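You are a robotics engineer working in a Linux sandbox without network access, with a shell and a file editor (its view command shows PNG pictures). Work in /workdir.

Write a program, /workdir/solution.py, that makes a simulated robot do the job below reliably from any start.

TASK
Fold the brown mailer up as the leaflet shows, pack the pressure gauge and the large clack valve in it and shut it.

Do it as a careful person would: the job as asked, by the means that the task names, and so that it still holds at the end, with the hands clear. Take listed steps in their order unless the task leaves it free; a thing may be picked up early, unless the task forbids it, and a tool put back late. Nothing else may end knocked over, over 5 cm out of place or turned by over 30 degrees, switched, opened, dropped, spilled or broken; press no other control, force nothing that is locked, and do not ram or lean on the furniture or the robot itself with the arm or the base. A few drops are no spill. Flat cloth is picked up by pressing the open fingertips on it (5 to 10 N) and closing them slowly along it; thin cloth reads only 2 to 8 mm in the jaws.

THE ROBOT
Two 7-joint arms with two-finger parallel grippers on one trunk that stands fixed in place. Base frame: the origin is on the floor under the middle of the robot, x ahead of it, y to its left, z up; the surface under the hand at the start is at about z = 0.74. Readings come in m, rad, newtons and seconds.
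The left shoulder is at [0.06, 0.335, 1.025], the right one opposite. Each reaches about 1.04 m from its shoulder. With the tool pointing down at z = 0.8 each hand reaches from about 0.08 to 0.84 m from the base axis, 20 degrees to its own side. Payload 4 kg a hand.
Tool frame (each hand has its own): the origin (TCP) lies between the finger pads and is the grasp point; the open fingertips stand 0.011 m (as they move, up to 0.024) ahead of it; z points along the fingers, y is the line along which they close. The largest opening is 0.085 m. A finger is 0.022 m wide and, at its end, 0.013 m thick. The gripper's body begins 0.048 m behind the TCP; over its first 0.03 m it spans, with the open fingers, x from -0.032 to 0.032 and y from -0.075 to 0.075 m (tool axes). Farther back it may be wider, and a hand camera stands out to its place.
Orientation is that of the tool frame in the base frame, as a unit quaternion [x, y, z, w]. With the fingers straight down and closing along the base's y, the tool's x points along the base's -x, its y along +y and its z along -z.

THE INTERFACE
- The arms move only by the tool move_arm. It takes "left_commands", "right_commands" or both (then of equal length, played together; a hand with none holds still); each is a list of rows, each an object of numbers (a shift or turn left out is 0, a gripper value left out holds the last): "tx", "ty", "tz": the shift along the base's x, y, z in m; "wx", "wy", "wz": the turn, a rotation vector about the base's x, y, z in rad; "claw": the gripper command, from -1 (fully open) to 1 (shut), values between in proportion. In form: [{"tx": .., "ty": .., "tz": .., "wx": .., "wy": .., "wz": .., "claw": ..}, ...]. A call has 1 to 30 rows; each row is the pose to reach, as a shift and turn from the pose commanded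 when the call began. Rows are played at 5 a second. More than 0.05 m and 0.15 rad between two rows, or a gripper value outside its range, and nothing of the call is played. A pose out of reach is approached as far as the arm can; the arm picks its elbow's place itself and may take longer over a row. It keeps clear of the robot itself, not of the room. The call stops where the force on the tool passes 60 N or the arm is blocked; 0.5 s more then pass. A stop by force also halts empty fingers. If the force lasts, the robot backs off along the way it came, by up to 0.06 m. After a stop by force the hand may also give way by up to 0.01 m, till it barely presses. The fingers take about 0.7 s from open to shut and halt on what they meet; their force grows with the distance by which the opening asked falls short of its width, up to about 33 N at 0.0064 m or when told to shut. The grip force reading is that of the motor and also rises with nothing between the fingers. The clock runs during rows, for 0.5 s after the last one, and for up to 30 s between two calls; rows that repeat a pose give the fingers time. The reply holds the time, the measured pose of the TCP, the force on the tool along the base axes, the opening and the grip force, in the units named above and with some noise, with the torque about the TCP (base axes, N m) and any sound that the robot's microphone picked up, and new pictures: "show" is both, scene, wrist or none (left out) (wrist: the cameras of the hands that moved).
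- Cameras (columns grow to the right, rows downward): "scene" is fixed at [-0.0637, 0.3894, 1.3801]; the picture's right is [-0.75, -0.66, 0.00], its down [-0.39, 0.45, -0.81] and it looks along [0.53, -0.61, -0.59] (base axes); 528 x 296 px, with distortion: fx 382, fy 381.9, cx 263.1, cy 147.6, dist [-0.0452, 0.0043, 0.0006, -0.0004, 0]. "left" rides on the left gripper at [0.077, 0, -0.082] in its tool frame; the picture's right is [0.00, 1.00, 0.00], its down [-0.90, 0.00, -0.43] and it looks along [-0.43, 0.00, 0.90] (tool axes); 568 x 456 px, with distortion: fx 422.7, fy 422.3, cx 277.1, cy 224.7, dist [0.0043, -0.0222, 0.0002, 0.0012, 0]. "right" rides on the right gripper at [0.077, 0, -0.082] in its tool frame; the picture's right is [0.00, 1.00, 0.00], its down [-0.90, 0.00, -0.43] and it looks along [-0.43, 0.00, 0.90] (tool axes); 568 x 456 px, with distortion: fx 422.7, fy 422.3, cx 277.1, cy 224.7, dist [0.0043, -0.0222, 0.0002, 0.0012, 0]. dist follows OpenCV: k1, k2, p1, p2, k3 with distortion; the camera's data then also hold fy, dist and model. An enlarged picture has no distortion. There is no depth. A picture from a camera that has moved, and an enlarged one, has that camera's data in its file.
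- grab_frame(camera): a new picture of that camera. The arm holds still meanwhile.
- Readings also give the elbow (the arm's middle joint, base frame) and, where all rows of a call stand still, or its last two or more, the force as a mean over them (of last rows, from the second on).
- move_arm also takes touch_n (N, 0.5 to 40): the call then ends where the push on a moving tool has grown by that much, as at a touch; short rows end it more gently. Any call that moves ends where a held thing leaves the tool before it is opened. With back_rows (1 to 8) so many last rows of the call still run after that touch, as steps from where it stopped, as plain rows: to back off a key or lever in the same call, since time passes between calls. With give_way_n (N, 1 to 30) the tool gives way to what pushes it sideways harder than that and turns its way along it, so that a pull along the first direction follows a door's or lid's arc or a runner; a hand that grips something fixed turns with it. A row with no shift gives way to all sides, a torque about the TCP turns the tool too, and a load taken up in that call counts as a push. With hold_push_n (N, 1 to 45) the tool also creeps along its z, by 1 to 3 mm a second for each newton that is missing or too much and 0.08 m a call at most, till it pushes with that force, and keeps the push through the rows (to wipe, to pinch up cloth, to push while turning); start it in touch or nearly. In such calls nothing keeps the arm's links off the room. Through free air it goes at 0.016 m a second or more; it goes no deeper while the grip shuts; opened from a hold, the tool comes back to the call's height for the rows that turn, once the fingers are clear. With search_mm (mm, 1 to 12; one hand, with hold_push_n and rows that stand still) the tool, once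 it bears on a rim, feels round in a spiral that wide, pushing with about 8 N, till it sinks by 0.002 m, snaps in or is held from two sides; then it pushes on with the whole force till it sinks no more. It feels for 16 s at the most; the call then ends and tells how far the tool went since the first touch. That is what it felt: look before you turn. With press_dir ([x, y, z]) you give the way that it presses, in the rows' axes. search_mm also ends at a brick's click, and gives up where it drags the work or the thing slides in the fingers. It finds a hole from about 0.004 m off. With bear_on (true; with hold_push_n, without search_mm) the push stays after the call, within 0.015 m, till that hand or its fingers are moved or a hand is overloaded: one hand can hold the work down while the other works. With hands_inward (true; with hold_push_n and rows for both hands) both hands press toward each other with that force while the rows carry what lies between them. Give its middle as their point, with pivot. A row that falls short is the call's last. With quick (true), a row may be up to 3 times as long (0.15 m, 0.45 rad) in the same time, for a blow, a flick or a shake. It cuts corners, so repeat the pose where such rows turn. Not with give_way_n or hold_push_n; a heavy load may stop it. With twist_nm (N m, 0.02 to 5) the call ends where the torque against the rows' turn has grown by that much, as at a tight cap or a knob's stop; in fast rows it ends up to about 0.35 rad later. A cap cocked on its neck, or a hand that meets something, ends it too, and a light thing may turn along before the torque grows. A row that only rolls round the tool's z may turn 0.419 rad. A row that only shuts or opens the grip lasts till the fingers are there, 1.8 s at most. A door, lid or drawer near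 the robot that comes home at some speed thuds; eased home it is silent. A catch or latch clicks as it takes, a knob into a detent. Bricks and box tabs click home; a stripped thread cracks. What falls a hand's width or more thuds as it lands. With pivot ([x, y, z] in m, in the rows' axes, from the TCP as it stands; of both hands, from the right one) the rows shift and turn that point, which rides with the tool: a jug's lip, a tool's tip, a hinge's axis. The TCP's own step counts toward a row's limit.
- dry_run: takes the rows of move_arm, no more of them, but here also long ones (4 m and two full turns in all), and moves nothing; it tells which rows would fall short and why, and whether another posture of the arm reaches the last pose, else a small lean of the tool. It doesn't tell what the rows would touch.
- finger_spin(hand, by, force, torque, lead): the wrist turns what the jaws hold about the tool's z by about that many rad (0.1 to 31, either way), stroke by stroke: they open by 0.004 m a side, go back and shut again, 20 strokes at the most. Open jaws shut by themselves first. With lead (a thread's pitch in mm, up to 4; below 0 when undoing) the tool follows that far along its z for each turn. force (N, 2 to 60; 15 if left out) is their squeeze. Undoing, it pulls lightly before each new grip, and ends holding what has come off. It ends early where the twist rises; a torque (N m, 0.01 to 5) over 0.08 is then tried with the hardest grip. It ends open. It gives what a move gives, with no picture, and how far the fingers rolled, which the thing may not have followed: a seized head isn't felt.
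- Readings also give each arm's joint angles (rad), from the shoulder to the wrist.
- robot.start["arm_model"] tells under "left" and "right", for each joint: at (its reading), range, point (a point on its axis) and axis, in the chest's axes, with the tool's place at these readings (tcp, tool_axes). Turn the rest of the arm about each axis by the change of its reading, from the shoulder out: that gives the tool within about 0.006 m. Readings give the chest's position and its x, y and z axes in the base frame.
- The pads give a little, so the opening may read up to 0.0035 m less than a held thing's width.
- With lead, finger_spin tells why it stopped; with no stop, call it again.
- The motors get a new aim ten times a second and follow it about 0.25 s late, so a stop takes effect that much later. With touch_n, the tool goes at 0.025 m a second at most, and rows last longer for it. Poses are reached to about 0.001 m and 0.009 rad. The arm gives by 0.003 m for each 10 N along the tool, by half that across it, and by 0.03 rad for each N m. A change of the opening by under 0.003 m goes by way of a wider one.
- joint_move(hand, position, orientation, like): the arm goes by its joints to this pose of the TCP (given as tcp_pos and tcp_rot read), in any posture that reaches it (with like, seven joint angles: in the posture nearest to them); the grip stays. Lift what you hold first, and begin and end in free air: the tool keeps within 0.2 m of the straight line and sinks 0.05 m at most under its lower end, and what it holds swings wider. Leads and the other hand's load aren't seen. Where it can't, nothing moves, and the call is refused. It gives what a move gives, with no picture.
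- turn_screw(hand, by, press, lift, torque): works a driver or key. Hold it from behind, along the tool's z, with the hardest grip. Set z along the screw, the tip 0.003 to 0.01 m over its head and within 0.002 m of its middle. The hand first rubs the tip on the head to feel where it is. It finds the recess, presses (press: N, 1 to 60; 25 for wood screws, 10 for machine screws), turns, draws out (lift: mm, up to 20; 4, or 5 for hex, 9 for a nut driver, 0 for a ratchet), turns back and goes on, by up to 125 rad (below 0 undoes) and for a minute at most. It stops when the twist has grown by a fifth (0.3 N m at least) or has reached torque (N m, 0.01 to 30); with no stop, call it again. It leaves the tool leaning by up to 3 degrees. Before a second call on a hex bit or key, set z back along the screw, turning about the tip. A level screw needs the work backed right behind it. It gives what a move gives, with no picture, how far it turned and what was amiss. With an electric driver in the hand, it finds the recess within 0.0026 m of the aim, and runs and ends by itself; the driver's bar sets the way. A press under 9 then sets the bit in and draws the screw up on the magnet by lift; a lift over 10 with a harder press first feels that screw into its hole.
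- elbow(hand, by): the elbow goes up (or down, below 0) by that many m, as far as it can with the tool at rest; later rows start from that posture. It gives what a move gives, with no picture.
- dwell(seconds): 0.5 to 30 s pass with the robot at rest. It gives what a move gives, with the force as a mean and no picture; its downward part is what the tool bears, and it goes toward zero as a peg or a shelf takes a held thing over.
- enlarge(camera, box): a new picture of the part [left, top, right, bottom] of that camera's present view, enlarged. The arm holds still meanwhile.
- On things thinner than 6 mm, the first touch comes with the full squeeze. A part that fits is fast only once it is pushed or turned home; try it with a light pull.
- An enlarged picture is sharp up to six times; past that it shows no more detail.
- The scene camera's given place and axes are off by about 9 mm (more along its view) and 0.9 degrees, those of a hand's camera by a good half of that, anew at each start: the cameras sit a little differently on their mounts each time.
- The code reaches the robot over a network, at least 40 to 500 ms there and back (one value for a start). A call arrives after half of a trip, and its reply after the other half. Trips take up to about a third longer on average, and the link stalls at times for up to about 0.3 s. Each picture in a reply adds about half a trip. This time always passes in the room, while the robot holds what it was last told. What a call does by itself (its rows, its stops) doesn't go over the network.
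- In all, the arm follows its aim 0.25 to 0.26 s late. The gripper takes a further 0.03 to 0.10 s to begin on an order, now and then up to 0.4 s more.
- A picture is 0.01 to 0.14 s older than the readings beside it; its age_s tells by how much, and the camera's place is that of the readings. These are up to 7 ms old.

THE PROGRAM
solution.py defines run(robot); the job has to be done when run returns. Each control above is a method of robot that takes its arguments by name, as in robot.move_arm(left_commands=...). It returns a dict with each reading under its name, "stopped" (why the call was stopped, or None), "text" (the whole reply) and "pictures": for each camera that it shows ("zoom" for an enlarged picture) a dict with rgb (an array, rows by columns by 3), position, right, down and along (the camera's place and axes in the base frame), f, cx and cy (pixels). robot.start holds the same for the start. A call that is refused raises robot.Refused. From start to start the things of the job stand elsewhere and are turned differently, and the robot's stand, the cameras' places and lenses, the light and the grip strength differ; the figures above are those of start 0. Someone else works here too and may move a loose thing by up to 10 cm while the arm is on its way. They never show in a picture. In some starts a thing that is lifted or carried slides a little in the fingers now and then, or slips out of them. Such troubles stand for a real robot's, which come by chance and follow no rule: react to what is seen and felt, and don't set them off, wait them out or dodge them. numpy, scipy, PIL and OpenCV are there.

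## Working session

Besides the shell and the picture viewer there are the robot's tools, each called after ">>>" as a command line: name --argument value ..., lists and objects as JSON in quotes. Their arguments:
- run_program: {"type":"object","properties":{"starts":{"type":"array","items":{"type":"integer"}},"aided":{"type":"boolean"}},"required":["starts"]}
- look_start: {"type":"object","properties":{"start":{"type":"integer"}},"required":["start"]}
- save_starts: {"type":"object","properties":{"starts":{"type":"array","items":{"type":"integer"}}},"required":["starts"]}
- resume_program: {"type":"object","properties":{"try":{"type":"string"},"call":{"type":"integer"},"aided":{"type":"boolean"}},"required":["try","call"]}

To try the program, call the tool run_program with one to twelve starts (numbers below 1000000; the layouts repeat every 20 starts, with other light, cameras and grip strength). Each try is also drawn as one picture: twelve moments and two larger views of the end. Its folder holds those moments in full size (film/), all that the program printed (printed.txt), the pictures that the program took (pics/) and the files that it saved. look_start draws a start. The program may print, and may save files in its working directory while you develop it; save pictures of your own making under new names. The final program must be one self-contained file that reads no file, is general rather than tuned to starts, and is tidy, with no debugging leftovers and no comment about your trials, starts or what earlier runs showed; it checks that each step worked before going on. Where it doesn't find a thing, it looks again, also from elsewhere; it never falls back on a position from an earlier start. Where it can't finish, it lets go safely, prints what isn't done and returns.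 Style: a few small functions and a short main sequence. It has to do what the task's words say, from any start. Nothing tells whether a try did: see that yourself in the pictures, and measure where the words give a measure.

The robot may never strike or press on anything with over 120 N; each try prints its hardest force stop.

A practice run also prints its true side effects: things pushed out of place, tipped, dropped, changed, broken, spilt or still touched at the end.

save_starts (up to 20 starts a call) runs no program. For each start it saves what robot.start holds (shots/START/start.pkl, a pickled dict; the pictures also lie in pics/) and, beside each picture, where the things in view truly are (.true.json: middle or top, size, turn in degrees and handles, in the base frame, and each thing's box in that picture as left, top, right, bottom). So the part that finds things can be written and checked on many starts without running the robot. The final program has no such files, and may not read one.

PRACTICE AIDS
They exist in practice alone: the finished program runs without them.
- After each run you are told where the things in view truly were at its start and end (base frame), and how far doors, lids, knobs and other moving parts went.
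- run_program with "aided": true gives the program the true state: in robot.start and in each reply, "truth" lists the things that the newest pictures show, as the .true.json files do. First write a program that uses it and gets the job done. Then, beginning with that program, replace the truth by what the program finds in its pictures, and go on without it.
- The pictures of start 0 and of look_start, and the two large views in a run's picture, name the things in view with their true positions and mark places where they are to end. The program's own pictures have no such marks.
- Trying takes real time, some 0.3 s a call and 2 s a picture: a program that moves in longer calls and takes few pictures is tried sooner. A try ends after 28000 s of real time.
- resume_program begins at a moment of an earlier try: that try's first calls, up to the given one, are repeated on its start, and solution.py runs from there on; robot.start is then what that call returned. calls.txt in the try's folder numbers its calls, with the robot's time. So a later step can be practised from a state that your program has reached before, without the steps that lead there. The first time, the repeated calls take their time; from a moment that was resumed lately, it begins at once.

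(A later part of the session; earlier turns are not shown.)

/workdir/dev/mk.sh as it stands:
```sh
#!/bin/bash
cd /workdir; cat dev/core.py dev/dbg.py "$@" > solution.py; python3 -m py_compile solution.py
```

```bash
cd /workdir; cat src/d_fold.py src/e_main.py src/shim.py src/mk.sh
```

```text
# ---------------------------------------------------------------- raising the front and back walls

FRONT, BACK = vec(0, -1, 0), vec(0, 1, 0)


def arc(out, length, angle):
    return length * (out * cosd(angle) + UP * sind(angle))


def on_wall(x, out, angle, radius=50):
    """A point on the outer face of the front or the back wall."""
    return vec(x, 0, 1.5) + 51.5 * out + arc(out, radius, angle) + arc(out, 1.5, angle - 90)


def pin(job, hand, angles, *hold):
    """Holds the mailer down with one hand and measures it with the other, again if it had been moved."""
    for _ in range(3):
        expected = job.box
        job.hold(hand, *hold)
        locate(job, angles, [HAND[-SIDE[hand]]])
        if norm(job.box - expected) < 9:
            return
        job.release(hand)
    raise NotDone('holding the mailer down')


def pin_floor(job, x, y, angles):
    pin(job, 'left', angles, vec(x, y, 3), tool(0, -32), tip(y=7.5), 0, 38, 0.35)


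def pin_flap(job, s, angles):
    pin(job, HAND[s], angles, vec(s * 146, 0, 10), tool(-90 * s, 45 * s), tip(85), 80, 35)


def lift_edge(job, x, length, push, top):
    """Lifts the front edge by friction about a crease that far behind it, then lets it go; False if it slipped."""
    R, P, edge = tool(), tip(x=-11), vec(x, -112, 0)
    beside, crease, lifted = edge + 8 * FRONT, edge - length * FRONT, True
    job.path('right', [(beside + [60, -15, 110], R), (beside + 50 * UP, R)] + [(beside + 8 * UP, R)] * 2, P, gap=0)
    job.settle('right')
    for height in (0, 1.3):  # Level with the table's top, the finger may catch on the table's own edge.
        job.path('right', [(beside + height * UP, R)] * 2 + [(edge + 2 * FRONT + height * UP, R)], P)
        if job.force('right') @ FRONT < 3:
            break
    job.shift('right', 0, rest=3, push=-push * FRONT)
    for low in range(0, top, 18):
        start = job.where('right', P) - arc(FRONT, length, low)
        job.path('right', [(start + arc(FRONT, length, a), R) for a in np.linspace(low, low + 18, 7)[1:]], P,
                 pace=7, push=-arc(FRONT, push, low + 4))
        lifted = job.force('right') @ FRONT > 2.5
        if not lifted:
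            break
    job.path('right', [(crease + arc(FRONT, length + 10, a), R) for a in (low + 10, top * 0.6, top / 3, top / 3)], P, pace=25)
    job.settle('right')
    return lifted


def crease_back(job, attempt):
    """Lays the blank square and bends its back crease once, so that the lid's end stands off the table."""
    set_out(job)
    pin_floor(job, -22, 85, FLAT)
    lifted = at_work_place(job, 2) and lift_edge(job, -22, 163, 12 + 2 * attempt, 54)
    job.shift('right', [80, 0, 60])
    job.release('left')
    return lifted


def overbend(job, x, out, R):
    """Holds a wall far over for a while, so that it springs back to upright; False if the finger feels no wall."""
    P = tip(x=-11)
    job.path('right', [(on_wall(x, out, a), R) for a in (135, 150, 150)], P, pace=4)
    p = job.where('right', P)
    reached = np.degrees(np.arctan2(p[2] - 1.5, p @ out - 51.5))
    job.go('right', on_wall(x, out, 150 + np.clip(145.3 - reached, 0, 8)), R, P, pace=4)
    job.dwell(8)
    return norm(job.force('right')) > 3


def raise_front(job):
    R, leant, P = tool(), tool(0, 15), tip(x=-11)
    pin_floor(job, 24, 25, BACK_CREASED)
    until_done(lambda attempt: lift_edge(job, 24, 60, 16 + attempt, 36), 'lifting the front wall', 4)
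    job.path('right', [(vec(24, y, z), R) for y, z in ((-120, 22), (-120, 2), (-114, 2))], P, pace=25)
    job.shift('right', 0, rest=5, push=4 * BACK)
    start = job.where('right', P) - arc(FRONT, 60, 13)
    job.path('right', [(start + arc(FRONT, 60, a), R) for a in np.linspace(13, 45, 8)[1:]], P, pace=10, push=4 * BACK)
    job.path('right', [(vec(35, -75, 31), tool(0, 6)), (vec(55, -45, 32), leant), (on_wall(55, FRONT, 122, 46), leant),
                       (on_wall(55, FRONT, 133), leant)], P, pace=12)
    felt = overbend(job, 55, FRONT, leant)
    job.path('right', [(on_wall(55, FRONT, 130), leant), (on_wall(55, FRONT, 110), leant), (vec(55, -80, 50), tool(0, 10)),
                       (vec(55, -85, 90), R)], P, pace=15)
    job.release('left', 110)
    check(felt, 'raising the front wall')


def raise_back(job):
    """Pushes the back wall up by the lid's end, then slides down the lid onto the wall itself."""
    R, P, rest = tool(-180), tip(x=-11), BACK_CREASED['back']

    def at(a):
        if a > 90:
            return on_wall(0.4 * a - 76, BACK, a, np.interp(a, [90, 97, 105, 115, 122, 130], [205, 150, 125, 100, 75, 50])), R
        return vec(-40, 51.5, 1.5 - np.interp(a, [rest, rest + 10, 88], [34, 28, 8])) + arc(BACK, 211, a), R

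    pin_flap(job, -1, FRONT_UP)
    job.path('right', [(vec(60, 100, 160), tool(-90)), (vec(-40, 272, 130), R), (vec(-40, 272, 18), R),
                       (vec(-40, 260, 18), R)], P, gap=0)
    job.path('right', [at(a) for a in [*np.linspace(rest, 30, 8), *np.linspace(32, 90, 24), *np.linspace(92, 128, 18)]], P)
    felt = overbend(job, -22, BACK, R)
    job.path('right', [at(a) for a in (140, 128, 122, 115, 105, 97, 90)] + [(vec(-40, 170, z), R) for z in (205, 260)], P)
    job.path('right', [(vec(150, 170, 260), tool(-120, 20)), (vec(220, 0, 150), tool(-90, 45))])
    job.release('left', 40)
    check(felt, 'raising the back wall')


# ---------------------------------------------------------------- folding the ears in

def fold_ear(job, s, end):
    """Sweeps an ear far inward with a fingertip and holds it there a moment."""
    def at(a):
        r = np.interp(a, [40, 90], [43, 38])
        return (vec(s * (80 + r * cosd(a)), end * (53 - r * sind(a)), np.interp(a, [100, 140], [14, 15.5])),
                tool(-90 * s, s * np.interp(a, [100, 140], [45, 55])))

    R = at(0)[1]
    sweep = [*np.arange(-35, 10, 7), *np.linspace(14, 143, 14), *[143] * 17, *np.arange(130, 40, -15)]
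    around = [(vec(s * x, end * y, z), R) for x, y, z in ((160, 20, 35), (156, 55, 18), (152, 78, 14), (140, 82, 14),
                                                              (125, 82, 14))]
    job.path(HAND[s], around[:1], gap=0)
    job.path(HAND[s], [*around[1:], *map(at, sweep), (vec(s * 140, end * 25, 30), R)], pace=20)


def fold_ears(job, s):
    """Folds both ears of a side in and nudges them into line."""
    hand, R, P = HAND[s], tool(-90 * s, 45 * s), tip(24)
    fold_ear(job, s, -1)
    fold_ear(job, s, 1)
    job.path(hand, [(vec(s * 135, 0, 20), R)] * 3, P, gap=24)
    job.path(hand, [(vec(s * x, 0, z), R) for x, z in ((84, 15), (84, 15), (84, 15), (110, 18), (165, 70))], P, pace=10)


def square_walls(job):
    """Nudges the front and back walls upright again."""
    R = tool()
    job.path('left', [(vec(-150, -70, 130), tool(45, -20)), (vec(-35, -98, 110), R), (vec(-35, -95, 45), R)], gap=0)
    job.path('left', [(vec(-35, y, 45), R) for y in (-75, -62, -62, -62)], pace=6)
    job.path('left', [(vec(-35, y, z), R) for y, z in ((-90, 45), (-90, 100), (-40, 240), (160, 240), (160, 185))])
    job.path('left', [(vec(-35, y, z), R) for y, z in ((90, 188), (53, 195), (53, 195), (53, 195))], pace=12)
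    job.path('left', [(vec(-35, 95, 195), R), (vec(-35, 95, 245), R), (vec(-170, 20, 245), R)])


def fold_all_ears(job):
    """Each hand folds the ears of its side while the other holds the mailer; False if an ear still stands out."""
    pin_flap(job, -1, EARS_OUT)
    fold_ears(job, 1)
    job.release('left', 40)
    pin_flap(job, 1, EARS_OUT)
    fold_ears(job, -1)
    square_walls(job)
    job.release('right', 40)
    views = job.look_at_mailer(-85, 240, spin=180) + locate(job, WALLS)
    return not any(view.left_behind(job.box, EARS_OUT, WALLS) for view in views)


# ---------------------------------------------------------------- raising the side walls and rolling them over

def outer_tip(s, gap):
    return tip(max(gap, 3), y=-s * max(gap, 3) / 2)


def key_of(job, sides=(-1, 1)):
    """X and Z of the outer fingertip, the outward lean and the gap, as a mean over hands in mirror image."""
    keys = []
    for s in sides:
        x, _, z = job.where(HAND[s], outer_tip(s, job.grip[HAND[s]]), aimed=True)
        keys.append((s * x, z, np.degrees(np.arcsin(-s * job.turned(HAND[s]).apply(UP)[0])), job.grip[HAND[s]]))
    return np.mean(keys, 0)


def jaws(job, keys, sides=(-1, 1), y=0., pace=8., **options):
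    """Moves hands in mirror image through such keys. The gap changes in steps that the gripper takes directly."""
    rows, a = {HAND[s]: [] for s in sides}, key_of(job, sides)
    gap = a[3]
    for b in np.array(keys, float):
        for x, z, lean, wanted in np.linspace(a, b, int(max(abs(b - a) / [pace, pace, 5, 9])) + 2)[1:]:
            gap = wanted if abs(wanted - gap) >= 3.5 or wanted == 0 else gap
            for s in sides:
                rows[HAND[s]].append(job.row(vec(s * x, y, z), tool(0, s * lean), outer_tip(s, gap), gap))
        a = b
    job.play(rows, **options)


def bend_flaps(job):
    """Lifts the ends of both side flaps by friction, beside their tabs, so that their upper creases give way."""
    beside_tab, squeeze = dict(y=-28), dict(y=-28, hold_push_n=5.5, hands_inward=True)
    job.paths({h: [(vec(SIDE[h] * 178, -28, 100), tool(0, 4 * SIDE[h]))] for h in HANDS}, tip(85), gap=85)
    jaws(job, [(219, 8, 4, 85)] * 2, pace=30, **beside_tab)
    job.settle(*HANDS)
    jaws(job, [(219, -0.8, 4, 85), (219, -0.8, 4, 85), (209, -0.8, 4, 85)], **beside_tab)
    jaws(job, [(209, -0.8, 4, 85)] * 4, **squeeze)
    x = key_of(job)[0]
    jaws(job, [(x + 58 * (cosd(a) - 1), 68 * sind(a), 4, 85) for a in np.linspace(0, 40, 14)[1:]], **squeeze)
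    x = key_of(job)[0]
    if x > 185:
        jaws(job, [(x - 8, 49, 4, 85), (x - 14, 52, 4, 85)], pace=4, **beside_tab)
    jaws(job, [(203, 46, 4, 85), (214, 35, 10, 70), (222, 18, 20, 45)], **beside_tab)
    return x > 185


def grip_flaps(job):
    """Bends the side flaps, pushes their ends upright and pinches them; False if a hand holds no card."""
    if bend_flaps(job):
        jaws(job, [(222, 18, 20, 45), (220, 3, 20, 45), (205, 3, 20, 45), (195.3, 16, 24, 45), (183.3, 29, 28, 45),
                   (170.3, 38.4, 30, 45)], pace=6)
        jaws(job, [(147, 30, 0, 30)] + [(147, 30, 0, 0)] * 3)
        if all(1.5 < job.gap(hand) < 5 for hand in HANDS):
            return True
        jaws(job, [(180, 36, 0, 60), (195, 100, 0, 60)])
    locate(job, WALLS)
    return False


def raise_sides(job):
    """Draws the outer walls up by the flaps' ends, then pushes them upright and the ends over the ears."""
    def link(a):
        return 147 + 59 * (cosd(a) - cosd(7)), 30 + 59 * (sind(a) - sind(7)), 0, 0

    until_done(lambda _: grip_flaps(job), 'gripping the side flaps', 4)
    jaws(job, [link(a) for a in (*np.linspace(12, 66, 11), *[66] * 7, 58, 50, 42, 34, 34)])
    x, z = link(34)[:2]
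    jaws(job, [(x + 30, z + 6, 0, 60), (x + 30, z + 6, 0, 60), (x + 45, 125, 5, 60)], pace=15)
    jaws(job, [(235, 110, 25, 60), (225, 30, 33, 60)], pace=20)
    jaws(job, [(150, 24, 48, 60), (115, 32, 48, 60), (86, 44, 48, 60), (86, 44, 48, 60)], y=-8)
    jaws(job, [astride(165, 40, 44), astride(180, 40, 42), astride(200, 40, 36), astride(200, 40, 36)], y=-8)


def astride(angle, radius, height):
    """The key that has one fingertip on the outer wall at this height, the other on the inner wall at this angle."""
    x = 85 - (77.5 + radius * cosd(angle) + 1.5 * sind(angle))
    z = height - (63 + radius * sind(angle) - 1.5 * cosd(angle))
    return 85, height, np.degrees(np.arctan2(-z, x)), np.hypot(x, z)


def latch_side(job, s):
    """Rolls an inner wall down, pinches it to the outer one and presses on top till its tab is in the slot."""
    hand, clicks = HAND[s], job.clicks
    for key in [astride(220, 46, 28), astride(237, 52, 17), (85, 11, 0, 27)] + [(85, 8, 0, gap) for gap in (20, 14, 9, 0)]:
        jaws(job, [key] * 2, [s], y=-8)
    thickness = job.gap(hand)
    jaws(job, [(90, 8, 0, 22)] * 3, [s], y=-8)
    jaws(job, [(90, 80, 0, 22)], [s], y=-8, pace=20)
    job.go(hand, (s * 80, -8, 76), tool(), gap=0, rest=2)
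    job.go(hand, (s * 80, -8, 60), tool(), touch_n=15)
    job.path(hand, [(vec(s * 80, -8, 80), tool()), (vec(s * 190, -8, 130), tool(0, s * 15))])
    check(thickness < 12 and job.clicks > clicks, f'latching the {hand} side wall')


# ---------------------------------------------------------------- packing

def pack(job, name, x):
    """Brings a thing low to the left wall, lifts it over and sets it on the mailer's floor."""
    R = tool(0, -np.sign(x) * 8, -2)

    def way(start):
        wide = min(start[0], -225)
        low = [start, vec(wide, start[1], 28), vec(wide, -5, 28), vec(-150, -5, 28), vec(-140, -5, 80)]
        return [(p, tool()) for p in low] + [(vec(x, -3, 80), R), (vec(x, -3, 25), R)]

    carry(job, name, way, 8, lambda p: all(abs(job.local(p)) < [70, 45, 1]))
    job.go('left', (-170, -40, 130), tool())


# ---------------------------------------------------------------- folding the lid's flaps and shutting it

def on_lid(x, up, inward=0., angle=-4.):
    """A point of the lid, shut by this angle. The back wall comes upright as the lid starts to shut."""
    hinge = vec(x, np.interp(angle, [-4, 10], [56.8, 54]), 62.4)
    return hinge + arc(FRONT, up, 90 - angle) + arc(FRONT, inward, -angle)


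def on_wing(s, angle, up=48):
    return on_lid(s * (72 + 38 * cosd(angle)), up, 38 * sind(angle))


def on_tuck(angle):
    out = 1.5 + 11 * abs(cosd(angle))
    return on_lid(35, 99.6 + 42 * cosd(angle) + out * sind(angle), 42 * sind(angle) - out * cosd(angle))


def fold_wing(job, s, gap):
    """Sweeps a wing round with one finger of the open hand, then pinches it toward the lid."""
    hand, R, P = HAND[s], tool(-90 * s, 45 * s), tip(60, y=-34 * s)
    job.path(hand, [(on_wing(s, -30) + [50 * s, 0, 50], R), (on_wing(s, -30), R)], P, gap=60)
    job.path(hand, [(on_wing(s, a, np.interp(a, [30, 125], [48, 43])), R)
                    for a in (*np.linspace(-30, 30, 9), *np.linspace(42, 125, 8), 125, 125)], P)
    job.go(hand, on_lid(50 * s, 43, max(1, gap / 2 - 1.5)), R, tip(gap), gap=gap, rest=5 + gap)


def leave_wing(job, s):
    job.go(HAND[s], on_lid(50 * s, 43, 14), tool(-90 * s, 45 * s), gap=50, rest=2)
    job.shift(HAND[s], [90 * s, -10, 50], pace=15)


def square_left_wing(job):
    """Nudges the wing that served as a handle back to a right angle."""
    R = tool(0, 0, -40)
    way = [(-150, 70, 100), (-25, 70, 100), (-25, 54, 36), (-55, 54, 36), (-55, 54, 36), (-55, 54, 36), (-35, 54, 36),
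           (-35, 90, 100)]
    job.path('left', [(on_lid(*p), R) for p in way[:3]], gap=0)
    job.path('left', [(on_lid(*p), R) for p in way[3:]], pace=12)


def fold_tuck(job):
    R = tool(0, 18)
    sweep = [-15, *np.linspace(-8, 27, 6), *np.linspace(40, 112, 8), *[112] * 5, *np.linspace(100, 40, 5)]
    job.path('right', [(on_lid(150, 190, 30), tool(-45, 30)), (on_lid(45, 190, -35), R)], gap=0)
    job.path('right', [(on_tuck(a), R) for a in sweep] + [(on_lid(50, 180, 20), R), (on_lid(190, 180, 40), R)])


def fold_flaps(job):
    """The right hand steadies the lid for the left wing; the left keeps hold of that for the other wing and the tuck."""
    R, p = tool(-90, 45), on_lid(52, 60)
    job.paths({'left': [(vec(-190, 20, 170), tool(45, -30))],
               'right': [(vec(200, 0, 170), tool(-45, 30)), (p - 90 * R.apply(UP), R)]}, gap=45)
    job.go('right', p, R, pace=20, rest=1)
    job.shift('right', 0, gap=0, rest=2)
    check(job.gap('right') > 1.5, 'gripping the lid')
    fold_wing(job, -1, 0)
    check(job.gap('left') > 5, 'folding the left wing')
    job.shift('right', 0, gap=30, rest=2)
    job.shift('right', -120 * R.apply(UP))
    fold_wing(job, 1, 16)
    leave_wing(job, 1)
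    fold_tuck(job)
    leave_wing(job, -1)
    square_left_wing(job)
    job.go('left', (-170, -40, 200), tool())
    check(not any(view.left_behind(job.box, TRAY, FLAPS) for view in locate(job, FLAPS)), "folding the lid's flaps")


def shut_lid(job):
    """One fingertip swings the lid down while the other keeps the tuck bent, till the tuck is inside the front wall."""
    def at(angle, clear=0):
        lean = np.interp(angle, [0, 55], [-8, 20])
        up = 99.6 - 39 * cosd(70 - angle + lean) / sind(110)
        return on_lid(32, up, -1.5 - clear, angle), tool(-90, 0, -lean)

    job.hold('left', vec(-77, -15, 66), tool(-90, -30), tip(30, x=-11), 30, 18)
    P, (p, R) = tip(42, y=21), at(-3, 9)
    job.path('right', [(vec(150, 20, 240), tool(-60)), (p + 75 * UP, R), (p + 65 * UP, R)], P, gap=42)
    job.path('right', [(p, R)] * 3 + [at(a) for a in np.arange(0, 26, 2)], P, pace=8)
    job.path('right', [at(a) for a in np.arange(26, 67, 2)], P, pace=8)
    inside = [(vec(32, y, z), tool(-90, 0, -lean)) for y, z, lean in ((-6.7, 87, 17), (-9, 82, 13), (-10.5, 77, 8))]
    job.path('right', inside, P, pace=3)
    p, R = inside[-1][0], tool(-90)
    job.play({'right': [job.row(p, R, tip(gap, y=gap / 2), gap) for gap in (50, 58, 66, 75, 85, 85)]})
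    P = tip(85, y=42.5)
    job.go('right', (32, -18, 61), R, P, pace=3, touch_n=12)
    job.dwell(6)
    down = job.where('right', P)[2] < 64
    job.go('right', (32, -18, 72), R, P, pace=3, rest=3)
    job.path('right', [(vec(32, -18, 130), R), (vec(200, -18, 250), R)], P, pace=20)
    job.release('left', 40)
    job.go('left', (-150, 0, 170), tool(-90, -20), tip(85), gap=85, rest=15)
    job.shift('left', 0, show='wrist')
    view = View(job.reply['pictures']['left'], job.cameras['left'])
    check(down and 'lid' not in view.left_behind(job.box, AJAR, SHUT), 'shutting the lid')


# ---------------------------------------------------------------- the job

def let_go(job):
    for hand in list(job.pressing):
        job.release(hand)
    for hand in HANDS:
        job.shift(hand, 0, gap=max(job.gap(hand), 20) + 10, rest=3, may_stop=True)
        job.shift(hand, max(0, 260 - job.where(hand)[2]) * UP, pace=20, may_stop=True)


def run(robot):
    job = Job(robot)
    try:
        survey(job)
        until_done(lambda attempt: crease_back(job, attempt), 'creasing the back wall', 4)
        raise_front(job)
        raise_back(job)
        until_done(lambda _: fold_all_ears(job), 'folding the ears in', 2)
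        raise_sides(job)
        latch_side(job, -1)
        latch_side(job, 1)
        for name, x in (('clack valve', 27), ('pressure gauge', -25)):
            locate(job, TRAY)
            pack(job, name, x)
        locate(job, TRAY)
        fold_flaps(job)
        shut_lid(job)
        print('The mailer is folded, packed and shut.')
    except (NotDone, robot.Refused) as trouble:
        print('Not done:', trouble)
        let_go(job)


import pickle, sys, time, traceback
_SHORT={'front wall':'F','back wall':'B','lid':'L','tuck flap':'T'}
for _sd in ('left','right'):
    for _k,_v in {'front ear':'fe','back ear':'be','outer wall':'o','wall top':'t','inner wall':'i','lid wing':'w'}.items(): _SHORT[_sd+' '+_k]=_sd[0]+_v
_LOG=[]; _NOTES=[]
class Spy:
    def __init__(s,robot): s.r=robot; s.start=robot.start; s.Refused=robot.Refused
    def __getattr__(s,name):
        def call(**kw):
            f=sys._getframe(1); stack=[]; job=None
            while f and f.f_code.co_name!='run':
                stack.append('%s:%d'%(f.f_code.co_name,f.f_lineno))
                if isinstance(f.f_locals.get('self'),Arms): job=f.f_locals['self']
                f=f.f_back
            r=getattr(s.r,name)(**kw)
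            want={}
            for h in HANDS:
                if h+'_commands' in kw:
                    c=kw[h+'_commands'][-1]; p,R=job.aim[h]
                    want[h]=(p+1000*vec(*[c.get(k,0) for k in('tx','ty','tz')]),(Rot.from_rotvec([c.get(k,0) for k in('wx','wy','wz')])*R).as_quat(),len(kw[h+'_commands']))
            e={k:v for k,v in r.items() if k!='pictures'}
            e.update(stack=stack[::-1],call=name,opts={k:v for k,v in kw.items() if 'commands' not in k},box=job.box.copy(),want=want,notes=list(_NOTES),things=dict(job.things),
                     cams={h:(c.mount.copy(),c.wood) for h,c in job.cameras.items()},pictures=r.get('pictures') or {},cpu=time.process_time())
            _NOTES.clear(); _LOG.append(e)
            return r
        return call
def _noting(name,f,fmt):
    def g(*a,**k):
        r=f(*a,**k); _NOTES.append((name,fmt(a,r))); return r
    return g
fit=_noting('fit',fit,lambda a,r:r)
View.find=_noting('find',View.find,lambda a,r:(a[1],*r))
_run=run
def run(robot):
    try: _run(Spy(robot))
    except Exception: traceback.print_exc(file=sys.stdout)
    finally: pickle.dump((_LOG,_NOTES),open('log.pkl','wb'))
#!/bin/sh
cd /workdir; cat src/a_core.py src/b_eyes.py src/c_place.py src/d_fold.py src/e_main.py > solution.py
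[ "$1" = dbg ] && cat src/shim.py >> solution.py
[ -n "$2" ] && cat "$2" >> solution.py
python3 -m py_compile solution.py; wc -l solution.py
```

```bash
cd /workdir; ls; ls runs 2>/dev/null | tail -20; cat dev/log.py; cat dev/summ.py; cat dev/reach.py
```

```text
__pycache__
dev
my
pics
runs
shots
solution.py
src
start0
062_start10
062_start12
062_start17
062_start3
062_start9
063_start10
064_start0
064_start1
064_start12
064_start17
064_start3
064_start9
065_start22
065_start24
065_start25
065_start26
065_start33
065_start34
065_start37
065_start38
"""log.py RUN(e.g. 061_start3) [regex on stack] : prints the calls of a shim log"""
import sys,pickle,glob,re,numpy as np
exec(open('/workdir/src/a_core.py').read())
SH={'front wall':'F','back wall':'B','lid':'L','tuck flap':'T'}
for sd in ('left','right'):
    for k,v in {'front ear':'fe','back ear':'be','outer wall':'o','wall top':'t','inner wall':'i','lid wing':'w'}.items(): SH[sd+' '+k]=sd[0]+v
SKIP=('until_done','send','play','paths','path','go','shift','call','<lambda>','<genexpr>','<listcomp>','look_at_mailer')
def load(run):
    L,notes=pickle.load(open(glob.glob('/workdir/runs/'+run)[0]+'/log.pkl','rb')); A={}; TH={}
    for n,e in enumerate(L):
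        T={x['name']:x for x in e.get('truth') or []}; TH.update(T); e['T']=T; e['TH']=dict(TH); e['n']=n+1
        e['fresh']={SH[k[13:]]:x['now'] for k,x in T.items() if k[13:] in SH}; A.update(e['fresh']); e['A']=dict(A)
        e['tag']='/'.join(x for x in e['stack'] if x.split(':')[0] not in SKIP)
        e['true']=true_box(T,A); e['after']=L[n+1]['notes'] if n+1<len(L) else notes
    return L
def true_box(T,A):
    P={'front wall':(0,-51.5),'back wall':(0,51.5),'left outer wall':(-83.5,0),'right outer wall':(83.5,0)}
    if abs(A.get('B',0))<1: P.update({'lid':(0,112.4),'tuck flap':(0,212)})
    if abs(A.get('lo',0))<1 and abs(A.get('ro',0))<1: P.update({'left inner wall':(-151.15,0),'right inner wall':(151.15,0)})
    a=[];b=[];yaw=None
    if 'brown mailer' in T: a.append((0,0)); b.append(T['brown mailer']['centre'][:2]); yaw=T['brown mailer']['yaw']
    for k,v in P.items():
        if 'brown mailer '+k in T: a.append(v); b.append(T['brown mailer '+k]['pivot'][:2])
    if len(a)<2 and yaw is None: return None
    a=np.array(a)@[1,1j]; b=1000*np.array(b)@[1,1j]
    r=np.sum((b-b.mean())*np.conj(a-a.mean()))+(1e4*np.exp(1j*np.radians(yaw)) if yaw is not None else 0); r/=abs(r); c=b.mean()-r*a.mean()
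    return vec(c.real,c.imag,np.degrees(np.angle(r)))
def rel(box,p):
    d=turn(z=-box[2]).apply((p-box)*LEVEL); d[2]=(p[2]-box[2]+180)%360-180; return d
def extra(e):
    x=[l for l in e['text'].split('\n') if l and not l.startswith(('time','left_','right_','chest','left joints','right joints','stopped in','hardest press','stops so far','pictures'))]
    st=e['stopped'] or ''
    return ('' if not st else ' STOP '+('touch' if 'changed by as much' in st else st[11:75]))+(' TEXT '+' '.join(x)[:150].replace('out of reach, approached as far as the arm can','OOR') if x else '')
def pose(e,h):
    ax=turn(z=e['box'][2]).inv(); R=Rot.from_quat(e[h+'_tcp_rot']); g=1000*e[h+'_finger_gap']; p=1000*vec(*e[h+'_tcp_pos'])-TABLE*UP
    return ax.apply(p+R.apply(tip(g))-e['box']*LEVEL),ax.apply(e[h+'_ft_force']),g,(ax.apply(p-e['want'][h][0]) if h in e['want'] else None)
def line(e,prev=None,keys=None):
    o='%d t%.0f %s'%(e['n'],e['time'],e['tag'] if prev is None else e['tag'].split('/')[-1] if prev['tag'].split(':')[0]==e['tag'].split(':')[0] else e['tag'])
    for h in (e['want'] or HANDS):
        p,f,g,d=pose(e,h); o+=' %s %.0f,%.0f,%.1f g%.1f f%.0f,%.0f,%.0f'%(h[0].upper(),*p,g,*f)
        if d is not None and norm(d)>2: o+=' e%.0f,%.0f,%.0f'%tuple(d)
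    o+=' |'+''.join(' %s=%.0f'%(k,v) for k,v in e['fresh'].items() if (k in keys if keys else prev is None and abs(v)>1.5 or prev is not None and abs(v-prev['A'].get(k,0))>1.5))
    if e['true'] is not None:
        d=rel(e['box'],e['true'])
        if norm(d)>1.5: o+=' box%.0f,%.0f,%.1f'%tuple(d)
    for k,v in e['after']:
        if k=='fit': o+=' FIT %.2f'%v[1]+(' err %.1f,%.1f,%.1f'%tuple(rel(e['true'],v[0])) if e['true'] is not None else '')
        if k=='find':
            t=e['TH'].get('large clack valve' if 'valve' in v[0] else v[0]); o+=' FIND %s %.2f'%(v[0][:5],v[1])
            if t and v[2] is not None: o+=' off %.0f,%.0f'%(norm(v[2][:2]-1000*vec(*t['centre'][:2])),(v[3]-t['yaw']+90)%180-90)
    return (o+extra(e)).replace('-0,','0,').replace('-0 ','0 ')
if __name__=='__main__':
    L=load(sys.argv[1]); pat=sys.argv[2] if len(sys.argv)>2 else '.'; prev=None
    for e in L:
        ok=(eval('%d in range(%s)'%(e['n'],pat.replace('-',','))) if re.fullmatch(r'\d+-\d+',pat) else re.search(pat,e['tag']+extra(e)+(' FIT' if e['after'] else '')))
        if ok: print(line(e,prev,sys.argv[3].split() if len(sys.argv)>3 else None)); prev=e
"""summ.py RUNS... : per step: calls, max force of the working hand, max box offset, key angles at its end"""
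import sys; sys.path.insert(0,'/workdir/dev')
from log import *
def step(e):
    s=[x.split(':')[0] for x in e['stack'] if x.split(':')[0] not in SKIP] or ['?']
    for k in ('park','slide','pack','bend_flaps','grip_flaps','square_left_wing','square_walls','fold_ears','fold_tuck','fold_wing'):
        if k in s: return k
    return s[0] if 'set_out' not in s else 'survey'
AB=dict(crease_back=('cb','B'),raise_front=('rf','F'),raise_back=('rb','F B L'),fold_ears=('ears','F B lfe lbe rfe rbe'),square_walls=('sq','F B'),bend_flaps=('bend','lt li rt ri'),square_left_wing=('nudge','lw rw'),grip_flaps=('pinch','lt rt'),raise_sides=('sides','F B lt rt li ri'),latch_side=('latch','F B lt li rt ri'),pack=('pack',''),fold_wing=('wing','lw rw'),fold_tuck=('tuck','T L'),fold_flaps=('fl',''),shut_lid=('shut','L T F'),park=('park',''),slide=('slide',''),survey=('sv',''))
for run in sys.argv[1:]:
    for r in sorted(glob.glob('/workdir/runs/'+run)):
        L=load(r.split('/')[-1]); groups=[]
        for e in L:
            k=step(e)
            if k not in AB or 'locate' in e['tag'] and k=='survey' and groups: continue
            if not groups or groups[-1][0]!=k: groups.append((k,[]))
            groups[-1][1].append(e)
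        o=r.split('/')[-1]+':'
        for k,es in groups:
            if k in('survey','fold_flaps'): continue
            f=max(norm(e[h+'_ft_force']) for e in es for h in (e['want'] or []) if not e['opts'].get('bear_on')) if any(e['want'] for e in es) else 0
            d=[rel(e['box'],e['true']) for e in es[-3:] if e['true'] is not None]
            o+=' %s[%d]'%(AB[k][0],es[0]['n'])+(' f%.0f'%f if f>19 else '')+(' off%.0f,%.0f,%.0f'%tuple(d[-1]) if d and norm(d[-1])>4.5 and k not in('slide','survey','crease_back') else '')
            a=[es[-1]['A'].get(n) for n in AB[k][1].split()]; o+=(' '+'/'.join('%.0f'%v if v is not None else '?' for v in a) if a else '')
            n=sum('out of reach' in e['text'] for e in es); o+=' OOR%d'%n if n else ''
        print(o.replace('-0','0'))
"""kinematic dry run: min wrist distance from the shoulder per step"""
import sys,collections,numpy as np
for f in 'a_core b_eyes c_place d_fold e_main'.split(): exec(open('/workdir/src/%s.py'%f).read())
class Fake:
    class Refused(Exception): pass
    def __init__(s):
        s.pose={'left':(vec(.43,.17,1.07),DOWN),'right':(vec(.52,-.34,1.02),DOWN)}; s.gap={h:.085 for h in HANDS}; s.start=s.reply(); s.worst={}; s.n=0
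    def reply(s):
        r={'stopped':None,'text':'click','pictures':collections.defaultdict(lambda:None)}
        for h in HANDS: r.update({h+'_tcp_pos':s.pose[h][0],h+'_tcp_rot':s.pose[h][1].as_quat(),h+'_finger_gap':max(s.gap[h],.003),h+'_ft_force':[-9,0,30]})
        return r
    def dwell(s,seconds): return s.reply()
    def move_arm(s,**kw):
        f=sys._getframe(1); st=[]
        while f: st.append(f.f_code.co_name+':%d'%f.f_lineno); f=f.f_back
        tag=[x for x in st if x.split(':')[0] not in('send','until_done','play','paths','path','go','shift','jaws','<lambda>','<genexpr>','<module>','look_at_mailer')][0]
        for h in HANDS:
            p0,R0=s.pose[h]; q,Q=p0,R0
            for c in kw.get(h+'_commands',[]):
                p=p0+vec(c['tx'],c['ty'],c['tz']); R=Rot.from_rotvec([c['wx'],c['wy'],c['wz']])*R0
                assert norm(p-q)<.05 and (R*Q.inv()).magnitude()<.15,(tag,norm(p-q),(R*Q.inv()).magnitude()); q,Q=p,R
                d=norm(1000*p-TABLE*UP-310*R.apply(UP)-SHOULDER[h]); k=(tag,h[0]); s.worst[k]=(min(s.worst.get(k,(999,0))[0],d),max(s.worst.get(k,(999,0))[1],d))
                s.pose[h]=(p,R); s.gap[h]=(1-c['claw'])*.0425 if 'claw' in c else s.gap[h]
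        s.n+=1; return s.reply()
check=lambda ok,t:None
set_out=lambda job:None
at_work_place=lambda *a:True
class View:
    def __init__(s,*a): pass
    def left_behind(s,*a): return set()
def locate(job,angles,hands=HANDS): return job.look_at_mailer(-85,220,hands)
def carry(job,name,way,height,is_there):
    job.path('left',[(vec(-300,0,140),tool())]+way(vec(-300,0,28)),tip(35))
for box in eval(sys.argv[1]):
    r=Fake(); job=Job(r); job.box=vec(*box); job.look_at_mailer(-85,220)
    for step in ('crease_back(job,0)','raise_front(job)','raise_back(job)','fold_all_ears(job)','raise_sides(job)','latch_side(job,-1)','latch_side(job,1)',"locate(job,0);pack(job,'clack valve',27);pack(job,'clack valve',-25);locate(job,0)",'fold_flaps(job)','shut_lid(job)'): exec(step)
    print(box,r.n,'near:',[(k[0],k[1],round(v[0])) for k,v in r.worst.items() if v[0]<285],'far:',[(k[0],k[1],round(v[1])) for k,v in r.worst.items() if v[1]>690])
```

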